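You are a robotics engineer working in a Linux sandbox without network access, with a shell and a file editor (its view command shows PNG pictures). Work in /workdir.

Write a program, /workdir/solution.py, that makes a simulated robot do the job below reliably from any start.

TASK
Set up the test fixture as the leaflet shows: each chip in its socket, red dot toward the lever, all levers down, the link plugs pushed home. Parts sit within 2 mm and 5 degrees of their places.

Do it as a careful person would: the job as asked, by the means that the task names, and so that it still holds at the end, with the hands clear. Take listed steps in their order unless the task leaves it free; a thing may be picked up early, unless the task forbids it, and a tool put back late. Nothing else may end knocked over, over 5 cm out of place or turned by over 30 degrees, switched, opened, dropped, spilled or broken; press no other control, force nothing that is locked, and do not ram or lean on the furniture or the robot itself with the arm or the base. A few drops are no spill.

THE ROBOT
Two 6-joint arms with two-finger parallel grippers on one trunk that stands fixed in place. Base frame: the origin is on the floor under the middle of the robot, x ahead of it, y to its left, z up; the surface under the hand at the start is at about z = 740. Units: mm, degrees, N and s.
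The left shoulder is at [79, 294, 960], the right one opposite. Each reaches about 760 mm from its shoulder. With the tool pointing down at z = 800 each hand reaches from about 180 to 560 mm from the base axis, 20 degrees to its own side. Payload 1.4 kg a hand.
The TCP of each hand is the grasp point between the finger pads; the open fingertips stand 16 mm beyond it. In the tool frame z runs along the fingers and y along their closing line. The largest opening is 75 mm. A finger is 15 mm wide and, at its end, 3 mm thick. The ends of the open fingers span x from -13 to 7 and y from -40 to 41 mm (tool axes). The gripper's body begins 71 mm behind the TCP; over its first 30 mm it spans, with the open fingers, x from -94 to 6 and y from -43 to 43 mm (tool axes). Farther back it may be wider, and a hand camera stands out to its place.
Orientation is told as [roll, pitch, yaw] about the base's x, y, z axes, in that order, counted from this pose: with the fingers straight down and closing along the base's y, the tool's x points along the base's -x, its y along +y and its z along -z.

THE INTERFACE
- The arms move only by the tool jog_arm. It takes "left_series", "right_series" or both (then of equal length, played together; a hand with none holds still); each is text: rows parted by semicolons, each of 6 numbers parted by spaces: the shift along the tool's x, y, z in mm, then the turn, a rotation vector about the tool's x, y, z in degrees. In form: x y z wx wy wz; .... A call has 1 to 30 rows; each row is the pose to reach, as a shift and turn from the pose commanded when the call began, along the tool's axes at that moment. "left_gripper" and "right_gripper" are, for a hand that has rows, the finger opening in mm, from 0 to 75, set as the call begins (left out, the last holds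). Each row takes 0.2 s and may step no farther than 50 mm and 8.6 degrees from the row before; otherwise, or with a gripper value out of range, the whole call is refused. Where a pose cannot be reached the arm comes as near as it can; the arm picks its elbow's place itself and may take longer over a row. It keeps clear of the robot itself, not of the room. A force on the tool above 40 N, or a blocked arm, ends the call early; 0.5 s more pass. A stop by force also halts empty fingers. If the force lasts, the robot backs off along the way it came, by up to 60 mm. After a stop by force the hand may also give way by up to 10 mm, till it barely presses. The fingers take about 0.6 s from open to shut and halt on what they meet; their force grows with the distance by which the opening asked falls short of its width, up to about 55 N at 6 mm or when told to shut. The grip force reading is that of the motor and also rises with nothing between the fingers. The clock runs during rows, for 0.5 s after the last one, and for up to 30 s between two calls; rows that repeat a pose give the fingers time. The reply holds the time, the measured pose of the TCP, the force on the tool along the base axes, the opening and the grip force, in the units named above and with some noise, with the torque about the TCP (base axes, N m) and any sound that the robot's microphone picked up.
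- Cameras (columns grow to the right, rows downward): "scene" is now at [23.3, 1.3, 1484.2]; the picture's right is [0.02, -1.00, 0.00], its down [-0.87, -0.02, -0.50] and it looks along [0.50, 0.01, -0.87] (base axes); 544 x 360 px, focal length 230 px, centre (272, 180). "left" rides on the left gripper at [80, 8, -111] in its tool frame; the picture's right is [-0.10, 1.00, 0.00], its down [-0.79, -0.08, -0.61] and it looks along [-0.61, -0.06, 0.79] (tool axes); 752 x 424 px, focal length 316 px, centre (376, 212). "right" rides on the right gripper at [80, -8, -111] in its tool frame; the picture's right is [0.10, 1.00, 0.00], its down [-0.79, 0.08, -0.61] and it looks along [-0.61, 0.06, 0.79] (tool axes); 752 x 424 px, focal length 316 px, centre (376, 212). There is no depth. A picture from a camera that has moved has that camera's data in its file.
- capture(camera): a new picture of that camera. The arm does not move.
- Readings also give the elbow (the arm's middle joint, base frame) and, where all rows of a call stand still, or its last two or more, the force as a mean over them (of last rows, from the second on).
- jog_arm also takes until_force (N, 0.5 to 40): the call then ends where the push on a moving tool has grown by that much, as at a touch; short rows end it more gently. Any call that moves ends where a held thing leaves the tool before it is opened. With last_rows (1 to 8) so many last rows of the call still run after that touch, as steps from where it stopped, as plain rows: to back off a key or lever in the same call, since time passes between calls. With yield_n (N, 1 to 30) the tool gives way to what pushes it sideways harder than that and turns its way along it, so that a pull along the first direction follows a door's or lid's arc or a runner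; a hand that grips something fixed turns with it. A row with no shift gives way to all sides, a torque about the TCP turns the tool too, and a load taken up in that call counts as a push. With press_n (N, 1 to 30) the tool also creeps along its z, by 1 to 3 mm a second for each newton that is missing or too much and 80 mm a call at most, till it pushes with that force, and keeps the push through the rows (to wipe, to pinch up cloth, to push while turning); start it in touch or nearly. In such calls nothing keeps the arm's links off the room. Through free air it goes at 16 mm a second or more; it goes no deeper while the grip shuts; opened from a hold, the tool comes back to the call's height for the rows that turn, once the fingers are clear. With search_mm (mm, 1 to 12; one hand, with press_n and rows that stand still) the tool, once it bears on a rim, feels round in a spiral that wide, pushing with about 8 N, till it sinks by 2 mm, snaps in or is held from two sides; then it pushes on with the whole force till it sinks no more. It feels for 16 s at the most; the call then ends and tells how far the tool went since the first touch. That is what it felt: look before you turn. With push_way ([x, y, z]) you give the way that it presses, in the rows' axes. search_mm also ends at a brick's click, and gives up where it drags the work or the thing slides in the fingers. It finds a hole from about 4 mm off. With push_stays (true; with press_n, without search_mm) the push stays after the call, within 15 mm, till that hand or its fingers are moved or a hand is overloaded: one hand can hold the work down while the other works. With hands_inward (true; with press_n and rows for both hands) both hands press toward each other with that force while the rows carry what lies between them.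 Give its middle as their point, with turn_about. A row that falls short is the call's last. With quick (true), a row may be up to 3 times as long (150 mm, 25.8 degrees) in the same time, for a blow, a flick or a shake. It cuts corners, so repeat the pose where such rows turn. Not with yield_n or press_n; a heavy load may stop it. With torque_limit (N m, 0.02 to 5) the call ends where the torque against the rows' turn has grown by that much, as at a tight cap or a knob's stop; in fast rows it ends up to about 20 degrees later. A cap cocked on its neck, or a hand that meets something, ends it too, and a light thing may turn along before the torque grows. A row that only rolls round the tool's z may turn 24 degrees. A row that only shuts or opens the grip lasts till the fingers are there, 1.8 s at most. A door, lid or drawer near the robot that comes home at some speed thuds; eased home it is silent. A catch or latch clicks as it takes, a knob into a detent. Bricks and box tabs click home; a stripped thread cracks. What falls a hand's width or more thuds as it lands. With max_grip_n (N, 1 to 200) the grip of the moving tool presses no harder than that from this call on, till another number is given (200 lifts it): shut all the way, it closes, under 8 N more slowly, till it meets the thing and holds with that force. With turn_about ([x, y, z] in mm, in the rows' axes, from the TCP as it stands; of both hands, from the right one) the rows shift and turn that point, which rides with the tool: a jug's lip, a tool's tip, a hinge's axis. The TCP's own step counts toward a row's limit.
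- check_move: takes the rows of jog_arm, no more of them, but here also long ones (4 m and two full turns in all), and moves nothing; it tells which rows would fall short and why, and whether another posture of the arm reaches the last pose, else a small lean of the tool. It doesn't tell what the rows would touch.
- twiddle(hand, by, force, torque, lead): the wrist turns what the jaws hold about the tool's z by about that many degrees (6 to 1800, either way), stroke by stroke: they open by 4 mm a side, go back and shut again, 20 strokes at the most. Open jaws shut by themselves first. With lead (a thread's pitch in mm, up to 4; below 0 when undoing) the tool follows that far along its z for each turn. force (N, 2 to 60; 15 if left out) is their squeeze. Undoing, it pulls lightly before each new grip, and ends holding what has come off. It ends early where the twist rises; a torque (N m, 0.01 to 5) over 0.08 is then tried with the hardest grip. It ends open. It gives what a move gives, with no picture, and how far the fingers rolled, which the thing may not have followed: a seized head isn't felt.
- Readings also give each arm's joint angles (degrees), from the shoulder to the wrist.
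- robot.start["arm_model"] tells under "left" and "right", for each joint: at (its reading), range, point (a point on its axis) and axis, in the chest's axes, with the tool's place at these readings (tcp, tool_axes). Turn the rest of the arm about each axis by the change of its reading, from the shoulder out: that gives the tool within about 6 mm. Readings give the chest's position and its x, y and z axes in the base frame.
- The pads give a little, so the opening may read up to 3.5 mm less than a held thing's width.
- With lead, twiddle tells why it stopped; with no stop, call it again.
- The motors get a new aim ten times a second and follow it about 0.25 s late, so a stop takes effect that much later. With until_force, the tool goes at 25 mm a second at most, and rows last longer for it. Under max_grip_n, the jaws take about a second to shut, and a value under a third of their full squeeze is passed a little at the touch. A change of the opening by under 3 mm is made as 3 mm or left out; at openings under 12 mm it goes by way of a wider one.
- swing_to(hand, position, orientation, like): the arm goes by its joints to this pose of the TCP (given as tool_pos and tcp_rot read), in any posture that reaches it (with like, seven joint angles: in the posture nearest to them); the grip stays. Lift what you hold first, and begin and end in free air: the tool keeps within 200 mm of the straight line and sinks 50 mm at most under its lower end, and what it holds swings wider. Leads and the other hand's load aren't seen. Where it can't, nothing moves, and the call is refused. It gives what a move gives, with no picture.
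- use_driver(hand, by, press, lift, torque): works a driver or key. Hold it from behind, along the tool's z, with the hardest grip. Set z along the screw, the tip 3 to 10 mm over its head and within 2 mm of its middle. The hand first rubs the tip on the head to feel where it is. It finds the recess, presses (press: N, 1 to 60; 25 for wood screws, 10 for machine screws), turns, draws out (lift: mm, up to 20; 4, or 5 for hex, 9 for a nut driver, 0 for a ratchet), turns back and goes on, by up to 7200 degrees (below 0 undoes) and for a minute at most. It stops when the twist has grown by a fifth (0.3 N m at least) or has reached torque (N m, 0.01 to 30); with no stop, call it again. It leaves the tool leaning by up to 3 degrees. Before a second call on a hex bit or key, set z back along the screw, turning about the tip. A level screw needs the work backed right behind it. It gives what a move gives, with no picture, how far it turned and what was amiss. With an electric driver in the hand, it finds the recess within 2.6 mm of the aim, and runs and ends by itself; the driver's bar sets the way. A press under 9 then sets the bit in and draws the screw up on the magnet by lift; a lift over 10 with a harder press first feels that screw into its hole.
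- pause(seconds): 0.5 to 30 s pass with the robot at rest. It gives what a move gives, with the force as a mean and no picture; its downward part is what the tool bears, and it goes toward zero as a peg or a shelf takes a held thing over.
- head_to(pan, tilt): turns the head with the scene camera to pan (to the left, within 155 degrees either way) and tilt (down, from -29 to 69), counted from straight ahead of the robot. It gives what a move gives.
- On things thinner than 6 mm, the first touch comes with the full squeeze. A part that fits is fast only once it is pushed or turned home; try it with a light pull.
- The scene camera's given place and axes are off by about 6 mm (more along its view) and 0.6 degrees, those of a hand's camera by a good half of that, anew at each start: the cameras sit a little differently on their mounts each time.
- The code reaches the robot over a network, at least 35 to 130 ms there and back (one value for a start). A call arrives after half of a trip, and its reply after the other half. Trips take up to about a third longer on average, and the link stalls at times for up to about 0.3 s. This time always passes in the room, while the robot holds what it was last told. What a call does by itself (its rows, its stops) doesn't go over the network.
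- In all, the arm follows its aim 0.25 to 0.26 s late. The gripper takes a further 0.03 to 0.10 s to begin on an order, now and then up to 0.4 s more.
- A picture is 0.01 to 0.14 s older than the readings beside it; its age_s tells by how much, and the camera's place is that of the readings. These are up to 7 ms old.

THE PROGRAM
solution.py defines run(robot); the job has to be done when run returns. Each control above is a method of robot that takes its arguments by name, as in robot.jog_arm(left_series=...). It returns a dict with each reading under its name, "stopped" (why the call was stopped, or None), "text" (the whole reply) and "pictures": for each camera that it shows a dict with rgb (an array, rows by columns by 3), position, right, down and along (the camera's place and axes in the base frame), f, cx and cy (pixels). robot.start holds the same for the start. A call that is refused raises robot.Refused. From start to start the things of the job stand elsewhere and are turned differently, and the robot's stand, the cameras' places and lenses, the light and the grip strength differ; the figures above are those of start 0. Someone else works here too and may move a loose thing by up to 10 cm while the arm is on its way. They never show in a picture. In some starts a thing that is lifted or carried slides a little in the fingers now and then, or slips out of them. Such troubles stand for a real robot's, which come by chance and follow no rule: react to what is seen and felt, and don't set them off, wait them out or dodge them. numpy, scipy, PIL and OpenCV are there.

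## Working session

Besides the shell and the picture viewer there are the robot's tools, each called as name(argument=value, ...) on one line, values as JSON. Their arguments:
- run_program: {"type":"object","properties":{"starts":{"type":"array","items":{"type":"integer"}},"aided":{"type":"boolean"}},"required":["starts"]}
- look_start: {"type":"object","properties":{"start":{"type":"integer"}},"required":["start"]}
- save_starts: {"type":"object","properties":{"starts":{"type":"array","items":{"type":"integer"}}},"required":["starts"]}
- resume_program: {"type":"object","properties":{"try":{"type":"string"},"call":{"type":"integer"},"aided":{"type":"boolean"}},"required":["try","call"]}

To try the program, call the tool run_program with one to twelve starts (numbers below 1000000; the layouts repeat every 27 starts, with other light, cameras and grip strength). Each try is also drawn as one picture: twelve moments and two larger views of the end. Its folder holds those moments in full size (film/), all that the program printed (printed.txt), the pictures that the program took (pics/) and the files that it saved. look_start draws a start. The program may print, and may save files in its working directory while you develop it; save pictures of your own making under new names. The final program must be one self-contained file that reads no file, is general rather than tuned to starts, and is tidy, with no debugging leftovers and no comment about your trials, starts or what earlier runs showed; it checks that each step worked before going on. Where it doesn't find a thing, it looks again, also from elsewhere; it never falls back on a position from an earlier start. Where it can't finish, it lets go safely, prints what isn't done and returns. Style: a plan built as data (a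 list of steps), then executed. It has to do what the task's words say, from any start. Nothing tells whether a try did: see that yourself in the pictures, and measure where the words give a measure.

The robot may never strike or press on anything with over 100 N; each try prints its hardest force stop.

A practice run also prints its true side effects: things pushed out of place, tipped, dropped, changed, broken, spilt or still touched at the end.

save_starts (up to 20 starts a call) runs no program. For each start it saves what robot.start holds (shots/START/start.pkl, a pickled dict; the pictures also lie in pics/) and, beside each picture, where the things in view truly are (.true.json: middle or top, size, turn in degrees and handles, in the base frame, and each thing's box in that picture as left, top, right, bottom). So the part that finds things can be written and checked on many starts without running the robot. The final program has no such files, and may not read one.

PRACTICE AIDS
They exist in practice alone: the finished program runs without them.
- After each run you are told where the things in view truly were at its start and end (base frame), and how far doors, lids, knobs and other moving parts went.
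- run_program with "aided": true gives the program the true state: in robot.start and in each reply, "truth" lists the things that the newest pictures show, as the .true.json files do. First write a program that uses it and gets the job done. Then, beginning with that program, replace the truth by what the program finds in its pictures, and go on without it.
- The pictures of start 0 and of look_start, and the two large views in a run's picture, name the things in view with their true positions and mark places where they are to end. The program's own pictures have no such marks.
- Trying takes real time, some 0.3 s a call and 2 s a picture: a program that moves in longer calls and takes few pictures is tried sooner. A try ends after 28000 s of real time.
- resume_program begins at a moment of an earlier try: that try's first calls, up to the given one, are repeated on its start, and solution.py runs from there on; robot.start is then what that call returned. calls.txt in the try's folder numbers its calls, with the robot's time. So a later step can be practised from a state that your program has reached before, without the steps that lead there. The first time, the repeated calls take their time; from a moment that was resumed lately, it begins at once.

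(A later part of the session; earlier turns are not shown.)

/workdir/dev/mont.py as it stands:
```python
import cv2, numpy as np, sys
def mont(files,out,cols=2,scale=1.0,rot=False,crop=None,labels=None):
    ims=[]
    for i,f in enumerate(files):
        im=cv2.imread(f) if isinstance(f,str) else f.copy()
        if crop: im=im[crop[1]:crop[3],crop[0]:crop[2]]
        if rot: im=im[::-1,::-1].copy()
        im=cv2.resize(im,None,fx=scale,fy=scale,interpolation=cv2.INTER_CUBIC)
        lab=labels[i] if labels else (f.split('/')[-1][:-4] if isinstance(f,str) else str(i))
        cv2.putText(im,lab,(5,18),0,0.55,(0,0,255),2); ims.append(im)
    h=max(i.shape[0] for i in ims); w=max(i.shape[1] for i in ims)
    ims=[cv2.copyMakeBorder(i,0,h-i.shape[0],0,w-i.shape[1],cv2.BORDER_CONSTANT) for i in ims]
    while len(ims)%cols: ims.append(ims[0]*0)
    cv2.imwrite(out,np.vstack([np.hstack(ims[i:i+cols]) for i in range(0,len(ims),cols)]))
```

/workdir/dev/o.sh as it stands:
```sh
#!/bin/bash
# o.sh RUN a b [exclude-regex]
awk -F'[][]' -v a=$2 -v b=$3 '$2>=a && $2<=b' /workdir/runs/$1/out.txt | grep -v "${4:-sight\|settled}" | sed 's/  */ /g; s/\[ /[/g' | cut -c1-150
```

```bash
cd /workdir && dev/o.sh 018_start4 60 200 'settled' | head -90; cat dev/jl.py dev/show.py
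```

```text
[62] gripped 29.7
[64] sight right 1.0 101 [-0.57 0.35 0.7 -0.05 -0.04 -0.04] 1.51
[64] hold 0.69 35 [-0.14 -0.05 0.04 0.05 -0. 0.2 ] 29.7 pad [-2.01 0.05 15.97] 78.21
[67] sight right 0.91 166 [-0.1 1.71 -0.23 -0.19 -0.3 -0.1 ] 1.51
[67] hold 0.53 27 [-0.13 0.4 -0. 0.12 0. 0.26] 29.7 pad [-1.96 -0.4 15.85] 78.22
[71] sight right 0.88 203 [-0.5 -3.37 0.68 0.44 0. 0.29] 1.26
[71] hold 0.69 35 [-0.09 0.01 0.04 0.01 -0. 0.03] 29.7 pad [-1.96 -0.01 15.76] 78.21
[71] pivot 22.19 78.21 [83.04 -94.23 -2.49] [6. 1.2 -1.8]
[73] sight right 0.89 217 [-0.39 0.23 -0.23 -0.08 -0.04 -0.11] 1.2
[73] hold 0.45 23 [0.13 -0.1 0.02 -0.03 -0. -0.15] 29.7 pad [-2.02 0.1 15.87] 78.21
[73] pivot 9.0 78.21 [78.08 -94.33 -1.08] [5.1 1.7 -1.6]
[75] sight right 0.89 226 [-0.17 -0.5 0.14 0.09 -0.02 0.16] 1.22
[75] hold 0.51 26 [0.11 -0.04 -0. -0.06 0. -0.22] 29.7 pad [-2.07 0.04 15.98] 78.22
[75] pivot 9.0 78.22 [72.3 -94.22 -0.37] [4.2 0. -1.8]
[77] sight right 0.87 202 [-0.09 0.05 -0.15 0.02 -0.06 -0.02] 1.24
[77] hold 0.43 22 [-0.61 0.07 0. -0.02 0. -0.03] 29.7 pad [-1.84 -0.07 15.41] 78.22
[77] pivot 9.0 78.22 [63.42 -93.93 -0.62] [3.5 0.7 -1.4]
[79] sight right 0.87 179 [-0.08 0.35 0.02 -0.08 0. -0.02] 1.29
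[79] hold 0.46 23 [-2.07 -0. -0.01 0. 0. -0.06] 29.7 pad [-1.29 0. 14.06] 78.22
[79] pivot 9.0 78.22 [54.63 -94.15 -0.61] [3.6 -1. -1.2]
[81] sight right 0.85 150 [-0.18 0.33 0.13 -0.12 0.07 -0.11] 1.26
[81] hold 0.46 21 [-0.77 -0.03 -0. -0.01 -0. -0.12] 29.7 pad [-1.01 0.03 13.34] 78.22
[81] pivot 9.0 78.22 [45.63 -93.75 -1.48] [3.6 0.3 -0.6]
[83] sight right 0.77 148 [-0.03 -0.46 0.03 0.06 0.08 0.05] 1.27
[83] hold 0.54 20 [0.2 -0. -0. 0.01 0. -0.13] 29.7 pad [-0.88 0. 13.5 ] 19.22
[83] pivot 9.0 19.22 [64.22 -94.02 -3.07] [2.4 1. -0.3]
[88] sight right 1.0 294 [0.56 1.29 -0.44 0.04 -0.08 -0.07] 1.32
[88] hold 0.32 13 [1.84 0.06 -0. -0.03 0. 0.01] 29.1 pad [0.23 -0.06 14.97] 19.22
[90] sight right 0.99 272 [-0.24 -0.42 -0.05 -0.01 0.06 -0.02] 1.3
[90] hold 0.65 26 [-3.16 -0.03 -0.01 0.03 -0. -0.1 ] 29.1 pad [-2.79 0.04 10.98] 19.22
[90] over [2.93 -0.15 2.99 0.09 -0.01 0.21]
[95] sight right 0.99 274 [-0.68 -0.09 -0.25 0.07 -0.16 0.03] 1.33
[95] hold 0.53 21 [-0.12 0.05 -0. -0.01 0. -0. ] 29.1 pad [-2.86 -0.05 10.89] 19.22
[95] over [2.56 0.11 2.76 0.45 0.26 -0.25]
[100] sight right 0.99 274 [-0.4 -0.56 -0.6 -0. -0.07 0.12] 1.32
[100] hold 0.47 19 [0.05 0.04 -0. -0.02 0. 0. ] 29.1 pad [-2.83 -0.04 10.92] 19.22
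[100] over [2.5 0.12 2.81 0.43 0.44 -0.3 ]
[105] sight right 0.99 274 [-0.46 -1.11 -0.2 -0.05 -0.03 0.09] 1.31
[105] hold 0.42 17 [0.1 -0. 0.01 0.01 -0.01 -0.05] 29.1 pad [-2.78 0. 11.01] 19.21
[105] over [2.46 0.04 2.81 0.23 0.63 -0.14]
[111] sight right 0.99 273 [-0.39 -0.6 -1.59 0.06 -0.04 0.05] 1.31
[111] hold 0.47 19 [0.04 0.08 0. -0.04 -0. -0.03] 29.1 pad [-2.81 -0.08 10.96] 19.22
[111] touch [2.4 0.12 5.69] [-1.8 -0.6 17.4]
[114] sight right 0.99 277 [1.76 -0.07 2.98 -0.04 0.4 -0.03] 1.31
[114] hold 0.53 21 [-0.28 -0.14 0. 0.09 -0. -0.07] 29.1 pad [-5.18 0.14 12.77] 19.21
[114] over [3.39 -0.19 0.6 0.08 -0.36 -0.27]
[119] sight right 0.99 283 [-0.58 -0.22 0.08 0.02 -0.12 0.06] 1.3
[119] hold 0.57 23 [0.03 0. 0. -0. -0. 0.02] 29.1 pad [-5.17 -0. 12.79] 19.21
[119] over [1.22 0.25 0.58 0.11 -0.06 0.4 ]
[124] sight right 0.99 286 [0.22 0.29 -0.44 -0.03 0.03 -0. ] 1.3
[124] hold 0.38 15 [0.99 -0.01 -0. 0.01 0. -0.03] 29.1 pad [-4.57 0.01 13.58] 19.21
[124] over [-1.06 0.45 0.67 0.04 0.38 0.06]
[128] sight right 0.99 287 [0.13 0.25 -0.14 0.04 0.02 -0.12] 1.32
[128] hold 0.5 20 [0.04 -0.03 0. 0.01 -0. 0.04] 29.1 pad [-5.15 0.03 12.83] 19.21
[128] over [-0.18 0.58 0.56 0.05 0.09 0.19]
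[134] sight right 0.99 284 [-0.08 0.2 -0.67 -0.17 0.03 0.1 ] 1.3
[134] hold 0.47 19 [-0.09 -0. 0. -0.01 -0. 0.05] 29.1 pad [-5.21 0. 12.76] 19.21
[134] touch [-0.07 0.49 3.66] [-0.7 0.3 8.1]
[137] sight right 0.99 284 [0.48 -0.22 1.67 0.13 0.06 -0.11] 1.31
[137] hold 0.55 22 [-0.03 -0.01 0.01 0.01 -0.01 -0.01] 29.1 pad [-7.44 0.01 14.76] 19.2
[137] over [-0.17 0.39 -1.36 -0.24 -0.01 0.1 ]
[139] sight right 0.99 283 [-0.32 1.97 -1.53 -0.01 -0.13 -0.14] 1.32
[139] hold 0.55 22 [-0.18 -0.02 0. 0.02 -0. -0.04] 29.1 pad [-7.55 0.02 14.62] 19.2
[139] touch [3.04 1.04 1.64] [-1.1 0.4 5.2]
[142] sight right 0.99 283 [0.81 0.67 1.24 -0.11 0.11 -0.04] 1.31
[142] hold 0.53 21 [-0.1 0.02 -0. -0.02 0. -0.07] 29.1 pad [-9.42 -0.02 16.21] 19.2
[142] over [0.63 0.74 -2.78 0. 0.03 0.01]
[147] sight right 0.99 283 [-0.16 -0.14 0.11 0.01 -0.01 0. ] 1.32
[147] hold 0.78 25 [3.58 -0.03 -0.05 0.01 -14.99 -0.23] 29.1 pad [-6.56 0.01 18.36] 4.22
[147] over [4.33 -0.94 -0.24 -0.23 -14.83 0.07]
[152] sight right 0.98 308 [0.27 -0.17 -0.1 0.02 0.09 -0.04] 1.32
[152] hold 0.56 18 [0. 0. -0.01 -0.01 0.02 0.03] 29.1 pad [-6.55 -0. 18.35] 4.24
[152] over [0.81 0.5 -0.36 0.47 -14.05 -0.33]
[157] sight right 0.99 307 [-0.21 -0.19 0.17 -0.05 -0.02 0.08] 1.32
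[157] hold 0.78 25 [0.02 -0.04 -0. 0.04 -0. 0.04] 29.1 pad [-6.54 0.04 18.36] 4.24
[157] over [3.12 0.12 2.04 0.42 -14.6 -0.36]
[163] sight right 0.99 301 [-0.59 -0.36 -1.34 0.08 -0.12 0. ] 1.31
[163] hold 0.75 24 [-0.03 -0.03 0.01 0.03 -0.02 -0.04] 29.1 pad [-6.56 0.03 18.35] 4.22
[163] touch [5.07 0.78 0.89] [1.2 0.9 5.1]
[164] TROUBLE the right arm cannot reach that far
[166] sight right 0.99 345 [0.68 0.49 1.52 -0. -0.01 -0.07] 1.32
[166] hold 0.48 15 [2.58 0.07 0. -0.06 0.02 0.01] 29.1 pad [-5.28 -0.07 21.05] 4.24
[180] sight right 0.0 0 [-0. 0. 0. 0. 0. 0.] 1.31
[180] hold 0.72 23 [-2.67 -0.07 -0.01 0.08 0.01 -0.06] 29.1 pad [-7.38 0.07 19.4 ] 4.25
[180] TROUBLE the right arm cannot reach that far
[180] stage 6.83 [340. -253. 746.5] 90.0
[197] sight right 0.0 0 [-0. 0. 0. 0. 0. -0.] 1.31
[197] hold 0.84 27 [0.02 0.16 0.01 -0.16 -0.02 0.01] 29.1 pad [-7.37 -0.16 19.42] 4.23
[197] taken 0
[197] TROUBLE the right arm cannot reach that far
import sys; sys.path.insert(0,'/workdir/dev')
from viz import *
run,a,b=sys.argv[1],int(sys.argv[2]),int(sys.argv[3]); cmd={}
for l in log(run):
    if l[1]!='call': continue
    n,_,name,kw,d=l
    if name=='swing_to':
        side=kw['hand']; cmd[side]=forward(SIDES[side],np.delete(kw['like'],2))
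    elif name=='jog_arm':
        side='left' if 'left_series' in kw else 'right'; r=np.array([[float(x) for x in row.split()] for row in kw[side+'_series'].split(';')])
        cmd[side]=cmd[side]@pose(r[-1,:3],r[-1,3:])
        q=np.delete(d[side+'_joint angles'],2); c=backward(SIDES[side],cmd[side])
        if d['stopped']: cmd[side]=forward(SIDES[side],q)
        if a<=n<=b: print(n,side[0],len(r),'cmd',c,'lag',c-q,'pos',d[side+'_tool_pos'],'F',d[side+'_ft_force'],d['stopped'] or '')
import sys; sys.path.insert(0,'/workdir/dev')
from viz import *
run=sys.argv[1]; ns=[int(a) for a in sys.argv[2].split(',')]
s=float(sys.argv[3]) if len(sys.argv)>3 else 2
w,h=(int(a) for a in sys.argv[4].split('x')) if len(sys.argv)>4 else (240,170)
V=[v for v in views(run) if (v.n in ns if len(ns)!=2 else ns[0]<=v.n<=ns[1]) and v.side!='scene']
ims=[draw(v,s=s,crop=(carry(v.tool,[(0,0,18)])[0],w,h) if w<700 else None) for v in V]
mont(ims,'v/a.png',max(1,int(1500//(w*s))),labels=[f'{v.n} {v.side[0]}' for v in V])
```

```bash
cd /workdir && python3 dev/jl.py 018_start4 150 200 | sed 's/  */ /g' | cut -c1-170; cat dev/viz.py; head -5 runs/018_start4/calls.txt; ls runs/018_start4 | head -20
```

```text
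150 r 4 cmd [12.83 48.73 70.47 40.75 93.79 5.78] lag [-0.17 -0.77 -0.23 -0.25 -0.01 -0.22] pos [547.5, -194.6, 818.4] F [1.8, 1.2, -1.0] 
151 r 4 cmd [12.83 48.66 70.47 40.75 94.12 5.88] lag [-0.17 -0.84 -0.23 0.05 0.22 -0.42] pos [548.9, -194.3, 818.5] F [0.2, 0.2, -1.5] 
153 r 4 cmd [12.83 48.66 70.47 41. 94.12 5.57] lag [-0.07 -0.74 -0.23 0.2 0.22 -0.13] pos [548.8, -195.0, 819.2] F [2.3, 0.1, -1.9] 
154 r 4 cmd [12.83 48.66 70.47 41.14 93.69 5.7 ] lag [-0.17 -0.74 -0.23 0.14 -0.21 -0.2 ] pos [547.9, -194.4, 819.4] F [4.1, 1.2, -0.4] 
155 r 4 cmd [12.83 48.66 70.47 41.14 94.23 5.86] lag [-0.07 -0.64 -0.43 0.24 0.23 -0.34] pos [547.6, -194.9, 819.5] F [0.0, -0.5, -0.9] 
156 r 4 cmd [12.83 48.66 70.47 40.61 94.23 5.86] lag [-0.17 -0.64 -0.23 0.21 0.13 -0.34] pos [550.6, -194.4, 820.9] F [3.4, 0.4, -1.1] 
158 r 4 cmd [12.83 49.99 70.47 41.08 93.72 5.6 ] lag [-0.07 0.59 -0.23 0.08 -0.08 -0.4 ] pos [547.9, -194.5, 819.2] F [-4.2, 0.4, 0.1] 
159 r 4 cmd [12.83 49.99 70.47 41.08 93.72 5.43] lag [-0.07 0.49 -0.23 0.08 -0.08 -0.37] pos [548.0, -194.6, 819.1] F [-3.6, -0.7, -0.4] 
160 r 4 cmd [12.83 49.99 70.47 41.08 93.72 5.35] lag [-0.07 0.49 -0.23 0.08 0.02 -0.35] pos [548.0, -194.6, 819.0] F [-3.1, -0.6, -0.4] 
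161 r 4 cmd [12.83 49.99 70.47 41.08 93.72 5.22] lag [-0.27 0.49 -0.23 0.08 -0.08 -0.38] pos [547.4, -193.6, 818.7] F [-5.3, -1.5, 0.6] 
162 r 8 cmd [12.83 51.15 71.92 38.21 93.72 5.22] lag [-0.07 1.15 1.12 -1.29 -0.08 -0.38] pos [552.3, -193.6, 815.2] F [1.2, 0.9, 5.1] 
164 r 5 cmd [12.75 48.91 69.92 40.71 93.58 5.25] lag [-0.15 -0.89 -0.58 0.21 -0.12 -0.15] pos [550.3, -194.9, 817.4] F [-0.5, -0.3, -1.3] 
165 r 6 cmd [12.65 47.86 67.95 44.28 93.51 5.04] lag [-0.15 -0.94 -0.15 -0.12 -0.09 -0.36] pos [548.6, -195.4, 835.7] F [-1.9, 0.3, -0.8] 
167 r 30 cmd [ 3.43 62.25 24.66 71.41 86.44 -1.01] lag [-0.17 -1.45 1.06 -0.79 -0.36 -0.41] pos [599.8, -256.8, 908.1] F [6.0, 1.2, 0.0] 
168 r 30 cmd [ -9.5 49.42 24.06 57.49 79.32 -11.03] lag [-0.2 -0.48 -0.84 -0.21 -0.38 -0.33] pos [645.2, -374.0, 1059.1] F [-2.0, 1.0, -1.6] 
169 r 30 cmd [-22.44 36.59 23.47 43.58 72.21 -21.06] lag [-0.34 -1.61 1.47 -1.42 -0.19 -0.16] pos [614.6, -487.3, 1239.8] F [2.7, -0.8, 2.1] 
170 r 30 cmd [-35.37 23.76 22.87 29.66 65.1 -31.08] lag [-0.17 -1.44 1.97 -1.94 -0.1 -0.38] pos [500.5, -550.3, 1424.7] F [-0.7, 0.9, -2.0] 
171 r 30 cmd [-48.31 10.93 22.27 15.74 57.98 -41.11] lag [-0.21 -0.77 0.87 -0.96 -0.02 -0.61] pos [344.4, -521.5, 1579.4] F [1.1, -1.1, 3.0] 
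172 r 30 cmd [-61.24 -1.89 21.67 1.83 50.87 -51.13] lag [-0.44 0.51 -1.53 0.73 -0.33 0.07] pos [200.5, -392.6, 1672.5] F [2.4, 0.5, 1.4] 
173 r 30 cmd [105.82 -2.68 33.02 -24.6 136.25 118.84] lag [179.72 11.42 12.82 -13.5 92.25 180.34] pos [128.2, -202.4, 1684.3] F [0.7, 0.7, -0.8] 
174 r 30 cmd [ 92.89 6.11 42.37 -15.4 143.36 108.82] lag [169.09 23.31 20.27 -0.2 100.46 171.32] pos [124.9, -165.3, 1677.2] F [-1.5, -0.6, -0.3] 
175 r 30 cmd [ 79.96 16.55 48.84 -4.98 150.47 98.79] lag [156.16 33.65 26.84 10.12 107.57 161.29] pos [125.0, -165.2, 1677.2] F [-1.1, -0.8, 0.4] 
176 r 30 cmd [ 67.02 28.08 53.55 6.13 157.59 88.77] lag [143.22 45.18 31.55 21.23 114.69 151.27] pos [125.0, -165.2, 1677.2] F [-0.2, -0.4, 1.3] 
177 r 30 cmd [ 54.09 40.49 56.81 17.8 164.7 78.75] lag [130.69 56.49 38.01 31.8 121.8 140.95] pos [124.3, -159.0, 1677.1] F [-2.5, -0.1, -1.8] 
178 r 30 cmd [ 41.16 53.7 58.72 30.03 171.81 68.72] lag [117.76 69.7 40.02 44.03 128.91 130.92] pos [124.0, -158.0, 1676.8] F [-1.5, 0.4, -1.7] 
179 r 8 cmd [ 39. 55.97 58.91 32.12 173. 65.65] lag [115.6 71.97 40.21 46.12 130.1 127.85] pos [124.0, -158.1, 1676.8] F [-1.4, -0.1, -1.4] 
181 r 30 cmd [ 59.29 48.43 58.28 27.75 162.24 84.2 ] lag [ 94.29 114.13 -21.82 -5.95 86.74 185.5 ] pos [26.9, -277.0, 1491.3] F [0.2, 1.7, 2.0] 
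182 r 30 cmd [ 79.58 41.09 57.3 23.54 151.47 102.74] lag [109.68 128.39 -16.3 -53.96 44.47 180.84] pos [-121.6, -298.3, 1285.5] F [-0.7, 0.4, 0.4] 
183 r 30 cmd [ 99.87 33.95 55.97 19.46 140.71 121.28] lag [129.97 121.15 -16.03 -60.24 32.91 198.28] pos [-128.0, -296.9, 1278.8] F [-0.3, 0.0, 0.3] 
184 r 30 cmd [120.17 27.03 54.31 15.51 129.95 139.83] lag [150.17 114.13 -10.39 -72.09 15.85 212.63] pos [-164.1, -293.4, 1252.9] F [-1.7, 1.0, 2.1] 
185 r 30 cmd [140.46 20.34 52.3 11.68 119.19 158.37] lag [170.36 107.44 -12.4 -75.92 4.79 231.17] pos [-165.0, -294.1, 1252.4] F [-1.2, 0.7, 2.3] 
186 r 30 cmd [160.75 13.87 49.95 7.96 108.42 176.92] lag [190.35 100.87 -12.95 -79.74 -8.28 248.82] pos [-178.0, -293.8, 1251.6] F [1.1, 0.4, 0.2] 
187 r 30 cmd [-178.96 7.65 47.23 4.36 97.66 -164.54] lag [-152.06 91.55 -0.27 -83.64 -27.84 -95.14] pos [-249.9, -288.5, 1252.5] F [1.3, -1.0, -1.5] 
188 r 30 cmd [-158.67 1.69 44.13 0.89 86.9 -145.99] lag [-133.37 77.39 17.93 -88.11 -43.8 -77.79] pos [-305.2, -281.7, 1262.4] F [3.9, -1.6, -3.1] 
189 r 30 cmd [-138.38 -3.98 40.59 -2.44 76.13 -127.45] lag [-113.38 68.12 22.69 -90.94 -55.87 -59.35] pos [-322.2, -278.2, 1267.0] F [-1.3, 0.5, -0.1] 
190 r 30 cmd [-118.08 -9.31 36.49 -5.55 65.37 -108.9 ] lag [-93.38 62.69 18.99 -91.85 -66.83 -40.8 ] pos [-327.9, -277.8, 1270.9] F [1.7, 0.1, -2.2] 
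191 r 30 cmd [ 82.21 -9.19 34.56 325.54 125.39 89.64] lag [106.71 62.11 18.96 239.84 -6.81 157.64] pos [-332.5, -277.1, 1272.6] F [0.3, 0.2, -0.1] 
192 r 30 cmd [102.5 -2.67 36.06 -29.96 136.15 108.19] lag [ 126.7 69.03 20.96 -111.96 3.95 176.19] pos [-345.1, -273.2, 1274.1] F [0.3, 0.8, -2.3] 
193 r 30 cmd [ 90.9 4.24 52.66 -14.33 130.73 76.28] lag [115.2 75.04 38.66 -95.03 -1.47 144.08] pos [-347.4, -272.1, 1279.4] F [0.3, 1.1, -1.4] 
194 r 16 cmd [ 66.92 12.35 77.11 6.99 119.4 21.77] lag [ 91.12 82.45 64.81 -74.51 -12.8 90.17] pos [-348.9, -271.6, 1278.7] F [1.0, -0.5, 0.1] 
195 r 21 cmd [ 37.04 22.45 107.57 33.56 105.29 -46.15] lag [ 59.14 92.75 95.77 -44.34 -30.31 31.55] pos [-373.2, -284.6, 1273.1] F [-1.6, 2.6, -2.4] 
196 r 21 cmd [ 27.01 25.98 117.88 41.88 100.54 -69.31] lag [ 40.31 101.88 93.38 -45.32 -44.56 14.99] pos [-350.2, -368.7, 1236.2] F [-6.2, 2.8, 3.2] 
198 l 6 cmd [-25.2 -4.35 100.2 69.8 90.2 -0.35] lag [-0.2 0.25 0.1 -0.2 0.1 -0.55] pos [301.1, 412.2, 1015.5] F [1.1, 1.5, 1.0] 
import sys, pickle, glob; sys.path.insert(0,'/workdir/dev'); sys.path.insert(0,'/workdir')
from lib import *
from mont import mont
def log(run):
    d=sorted(glob.glob(f'/workdir/runs/{run}') or glob.glob(f'/workdir/runs/{run}*'))[-1]; return pickle.load(open(d+'/log.pkl','rb'))
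def views(run):
    out=[]
    for l in log(run):
        if l[1]=='view':
            n,_,side,pic,G,mount,w,q=l[:8]
            v=View(pic,G@mount,[carry(G,p) for p in gripper_parts(w)] if side!='scene' else (),l[8] if len(l)>8 else .8); v.mount=mount; v.n,v.side,v.tool,v.w,v.q=n,side,G,w,q; out.append(v)
    return out
def draw(v,items=(),s=2,cover=False,crop=None,rot=True):
    im=v.rgb[...,::-1].astype(np.uint8)
    if cover: im=im.copy(); im[v.open==0,2]=140
    im=cv2.resize(im,None,fx=s,fy=s,interpolation=cv2.INTER_CUBIC)
    for k,(shape,X) in enumerate(items):
        for u in v.pixels(carry(X,in_sight(v,shape,X)[:,:3])):
            cv2.circle(im,tuple(np.rint(((u+.5)*s-.5)*16).astype(int).clip(-1e6,1e6).astype(int).tolist()),16,[(0,0,255),(0,255,0),(255,0,255),(0,255,255)][k%4],-1,cv2.LINE_AA,4)
    if crop is not None:
        c=v.pixels(np.array([crop[0]]))[0]*s; im=cv2.getRectSubPix(im,(int(crop[1]*s),int(crop[2]*s)),tuple(c.tolist()))
    return im[::-1,::-1].copy() if rot else im
def top(v,X,hx,hy,k=6):
    g=np.stack(np.meshgrid(np.arange(-hx,hx,1/k),np.arange(hy,-hy,-1/k)),-1); P=carry(X,np.c_[g.reshape(-1,2),np.zeros(g.size//2)])
    return cv2.remap(v.rgb[...,::-1].astype(np.uint8),v.pixels(P).reshape(g.shape).astype(np.float32),None,cv2.INTER_CUBIC)
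1 0.1 s capture
2 1.2 s swing_to
3 1.4 s capture
4 2.9 s swing_to
5 4.1 s head_to
calls.txt
film
film.png
log.pkl
out.txt
pics
printed.txt
profile.txt
solution.py
```

```bash
cd /workdir && grep -n "pivot\|over\|touch\|push\|home\|route\|TROUBLE\|stage" runs/017_start0/out.txt | tail -40 | cut -c1-140; tail -60 runs/017_start0/out.txt | sed 's/  */ /g; s/\[ /[/g' | cut -c1-130 | grep -v settled | head -60
```

```text
19:[29] route white 101.25 left 5 [420.33 252.9  759.02] 168.32
28:[41] stage 7.18 [340.  40. 748.] 75.0
34:[48] route white 1.31 right 2 [339.68  38.85 747.97] 74.93
47:[64]   over [-0.36 -0.55 -4.02 -0.09  0.22  0.01]
51:[69]   over [ 1.71  1.86  8.84  0.84 -0.52 -0.16]
55:[74]   over [ 2.3   2.36 11.9   1.11 -0.83 -0.14]
59:[79]   over [-3.33 -2.2  -3.26 -0.06 -2.01  0.22]
70:[92] route grey 129.14 left 2 [489.93 189.03 756.86] -11.82
79:[106] stage 6.63 [340.  20. 748.] 0.0
85:[113] route grey 0.82 right 1 [338.87  20.62 747.98] -0.32
98:[129]   over [-0.62  0.21 -1.54 -0.09  0.2   0.1 ]
152:[184] route white 7.61 right 150 [ 572.2  -455.42  746.61] -62.64
161:[193] stage 6.81 [ 420.  -447.   746.5] -90.0
162:[194] TROUBLE the right arm was stopped: stopped in row 13 (right hand): the held thing left the tool; the commanded pose is now the mea
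174:[204] route white 1.15 right 30 [ 445.66 -457.83  747.03] -88.87
189:[220]   pivot 1.0 67.81 [  88.21 -136.1   -12.14] [ 1.4 -0.1  0.5]
192:[222]   pivot 1.5 67.83 [  87.42 -136.53  -13.08] [ 1.8 -0.9  1.1]
195:[224]   pivot 2.0 67.77 [  87.45 -136.4   -13.12] [1.8 0.4 0.2]
198:[226] TROUBLE the white plug is not in the hand
207:[234]   pivot 1.0 51.86 [  95.99 -135.37  -13.64] [-0.2  0.1  0. ]
210:[236]   pivot 1.5 18.12 [ 118.82 -136.5   -14.38] [4.1 0.4 0.1]
217:[244]   over [-0.81 -0.22 -2.15 -0.31  0.46  0.2 ]
221:[249]   over [-0.06  0.04 -0.12 -0.23 -0.02  0.08]
224:[251]   push 0 [ 19.24  -0.6   16.78  -0.7  -44.35  -0.01] [30.42 -0.77  5.34] [-0.7  0.3  2.8]
227:[253]   push 3 [ 9.39  0.9  11.31 -0.85 -1.24  0.74] [ 9.74  0.67 -4.68] [-4.7 -0.1 -2.6]
230:[255]   push 6 [ 8.38  0.57 11.7  -0.07 -0.36  0.12] [ 8.49  0.55 -4.3 ] [ 1.2 -0.2  6.9]
233:[257]   push 9 [ 7.73  0.49 12.01  0.09 -0.59  0.2 ] [ 7.9   0.52 -3.99] [ 1.3 -0.2 10.2]
236:[259]   push 12 [ 7.43  0.41 12.21  0.24 -0.99  0.51] [ 7.71  0.48 -3.79] [ 3.9  0.6 13.9]
239:[261]   push 15 [ 7.13  0.36 12.43  0.37 -0.87  0.43] [ 7.37  0.46 -3.56] [-1.1 -0.9 15.5]
242:[263]   push 18 [ 6.89  0.35 12.51  0.43 -0.92  0.41] [ 7.15  0.47 -3.48] [ 3.2 -0.7 19.4]
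245:[265]   push 21 [  9.54   0.62  11.57   0.54 -15.82   0.65] [13.9   0.79 -3.82] [-0.3 -0.2 22.3]
[251] sight right 0.84 108 [-0.29 0.07 0.41 -0.04 -0.05 -0.08] 0.23
[251] hold 0.85 33 [1.26 -0.59 7.29 0.14 -44.01 -0.31] 29.0 pad [-3.58 0.56 20.59] 14.08
[251] push 0 [19.24 -0.6 16.78 -0.7 -44.35 -0.01] [30.42 -0.77 5.34] [-0.7 0.3 2.8]
[253] sight right 0.98 243 [-1.3 1.84 -0.33 -0.05 -0.58 -0.01] 0.3
[253] hold 0.79 30 [-1.53 0.15 -5.52 -0.09 1.75 0.04] 29.4 pad [-0.39 -0.16 15.83] 15.83
[253] push 3 [9.39 0.9 11.31 -0.85 -1.24 0.74] [9.74 0.67 -4.68] [-4.7 -0.1 -2.6]
[255] sight right 0.98 240 [0.43 -0.9 -1.19 0.02 0.12 0.12] 0.26
[255] hold 0.95 36 [-0.02 0.12 -0.5 -0.09 1.44 0.01] 29.4 pad [-0.01 -0.12 15.49] 17.26
[255] push 6 [8.38 0.57 11.7 -0.07 -0.36 0.12] [8.49 0.55 -4.3 ] [1.2 -0.2 6.9]
[257] sight right 0.98 241 [-0.29 -0.53 -0.76 0. -0.03 0.14] 0.26
[257] hold 0.97 38 [-0.01 0.09 -0.3 -0.09 0.83 -0.05] 29.4 pad [0.22 -0.09 15.3 ] 18.1
[257] push 9 [7.73 0.49 12.01 0.09 -0.59 0.2 ] [7.9 0.52 -3.99] [1.3 -0.2 10.2]
[259] sight right 1.0 246 [-0.51 0.38 -0.68 -0.03 -0.09 -0.14] 0.25
[259] hold 0.87 34 [-0. 0.04 -0.12 -0.08 0.41 -0.04] 29.4 pad [0.31 -0.04 15.23] 18.51
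[259] push 12 [7.43 0.41 12.21 0.24 -0.99 0.51] [7.71 0.48 -3.79] [3.9 0.6 13.9]
[261] sight right 1.0 247 [-1.77 -0.18 -0.46 -0.02 -0.36 0.09] 0.26
[261] hold 0.82 32 [-0.09 0.01 -0.16 -0.08 0.52 0.03] 29.4 pad [0.39 -0.01 15.06] 19.03
[261] push 15 [7.13 0.36 12.43 0.37 -0.87 0.43] [7.37 0.46 -3.56] [-1.1 -0.9 15.5]
[263] sight right 1.0 247 [-1.29 -0.03 -1.11 -0.19 -0.18 0.12] 0.25
[263] hold 0.79 31 [-0.02 0.01 -0.11 -0.07 0.36 0.01] 29.4 pad [0.46 -0.01 14.98] 19.39
[263] push 18 [6.89 0.35 12.51 0.43 -0.92 0.41] [7.15 0.47 -3.48] [3.2 -0.7 19.4]
[265] sight right 1.0 249 [-2.35 0.06 -1.19 -0.04 -0.36 -0.04] 0.25
[265] hold 0.84 26 [1.77 0.25 -0.17 -0.36 -14.79 -0.14] 29.0 pad [1.96 -0.26 15.94] 4.61
[265] push 21 [9.54 0.62 11.57 0.54 -15.82 0.65] [13.9 0.79 -3.82] [-0.3 -0.2 22.3]
[265] Traceback (most recent call last):
 File "solution.py", line 1633, in run
 main(Recorder(robot))
 ~~~~^^^^^^^^^^^^^^^^^
 File "solution.py", line 1648, in run
 put_plug(b, k, c)
 ~~~~~~~~^^^^^^^^^
 File "solution.py", line 1607, in put_plug
 bring(bench, Plug, colour, jack_of(bench, station), lambda arm: insert_plug(bench, arm, station))
 ~~~~~^^^^^^^^^^^^^^^^^^^^^^^^^^^^^^^^^^^^^^^^^^^^^^^^^^^^^^^^^^^^^^^^^^^^^^^^^^^^^^^^^^^^^^^^^^^^
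 File "solution.py", line 1381, in bring
 if put_in(arm):
 ~~~~~~^^^^^
 File "solution.py", line 1607, in <lambda>
 bring(bench, Plug, colour, jack_of(bench, station), lambda arm: insert_plug(bench, arm, station))
 ~~~~~~~~~~~^^^^^^^^^^^^^^^^^^^^^
 File "solution.py", line 1592, in insert_plug
 arm.lean(shift(z=(inv(jack) @ plug.pose)[2, 3]) @ jack @ inv(arm.hold), np.array([0, 0, -force]), arm.hold[:3, 3], 3)
 ~~~~~~~~^^^^^^^^^^^^^^^^^^^^^^^^^^^^^^^^^^^^^^^^^^^^^^^^^^^^^^^^^^^^^^^^^^^^^^^^^^^^^^^^^^^^^^^^^^^^^^^^^^^^^^^^^^^^^
 File "solution.py", line 783, in lean
 self.send(list(np.linspace(self.aim, q + torques / STIFFNESS, rows + 1)[1:]))
 ~~~~~~~~~^^^^^^^^^^^^^^^^^^^^^^^^^^^^^^^^^^^^^^^^^^^^^^^^^^^^^^^^^^^^^^^^^^^^
 File "solution.py", line 720, in send
 self.jog(parts(inv(forward(self.s, self.sent)) @ forward(self.s, some)), **extra)
 ~~~~~~~~^^^^^^^^^^^^^^^^^^^^^^^^^^^^^^^^^^^^^^^^^^^^^^^^^^^^^^^^^^^^^^^^^^^^^^^^^
 File "solution.py", line 725, in jog
 reply = self.robot.jog_arm(**{self.side + '_series': series}, **options)
 File "solution.py", line 1625, in call
 d = getattr(s.robot, name)(**kw); Recorder.calls += 1
 return self._answer()
 ~~~~~~~~~~~~^^
Refused: row 13 steps farther than a row can; nothing moved
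```

```bash
cd /workdir && dev/o.sh 017_start0 236 251 'xxx'; python3 dev/show.py 017_start0 239,244,249,251 1 752x424
```

```text
[236] sight right 0.88 138 [0.03 0.38 0.11 0.02 -0.02 -0.04] -0.09
[236] hold 0.59 24 [2.91 -0.4 7.01 0.23 -33.75 -0.28] 29.7 pad [-7.16 0.35 22.71] 18.12
[236] pivot 1.5 18.12 [118.82 -136.5 -14.38] [4.1 0.4 0.1]
[240] sight right 0.95 159 [0.9 1.9 -0.14 0. 0.08 -0.06] -0.06
[240] hold 0.8 39 [-8.01 0.22 -7.79 0.27 40.01 -0.49] 29.0 pad [0.86 -0.14 14.92] 58.13
[242] sight right 0.96 245 [-0.03 -1.52 -0.46 0.22 -0.02 0.12] -0.08
[242] hold 0.85 41 [-0.27 0.05 -0.23 0. 0.07 0.04] 29.0 pad [1.09 -0.05 14.66] 58.2
[244] sight right 0.87 165 [-0.42 0.31 0.87 0.01 0.01 -0.04] 0.12
[244] hold 0.67 33 [0.08 0. 0.08 0.01 -0.08 0.02] 29.0 pad [1.01 -0. 14.74] 58.12
[244] over [-0.81 -0.22 -2.15 -0.31 0.46 0.2 ]
[248] settled 4 [-0.07 -0.21 0.43 0.22 -0.03 -0.06]
[249] sight right 0.87 170 [-0.15 -0.19 -0.35 -0.01 -0.01 -0.02] 0.17
[249] hold 0.72 36 [0. 0.02 0.06 -0. -0.03 0.02] 29.0 pad [0.96 -0.02 14.75] 58.08
[249] over [-0.06 0.04 -0.12 -0.23 -0.02 0.08]
[251] sight right 0.84 108 [-0.29 0.07 0.41 -0.04 -0.05 -0.08] 0.23
[251] hold 0.85 33 [1.26 -0.59 7.29 0.14 -44.01 -0.31] 29.0 pad [-3.58 0.56 20.59] 14.08
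[251] push 0 [19.24 -0.6 16.78 -0.7 -44.35 -0.01] [30.42 -0.77 5.34] [-0.7 0.3 2.8]
```

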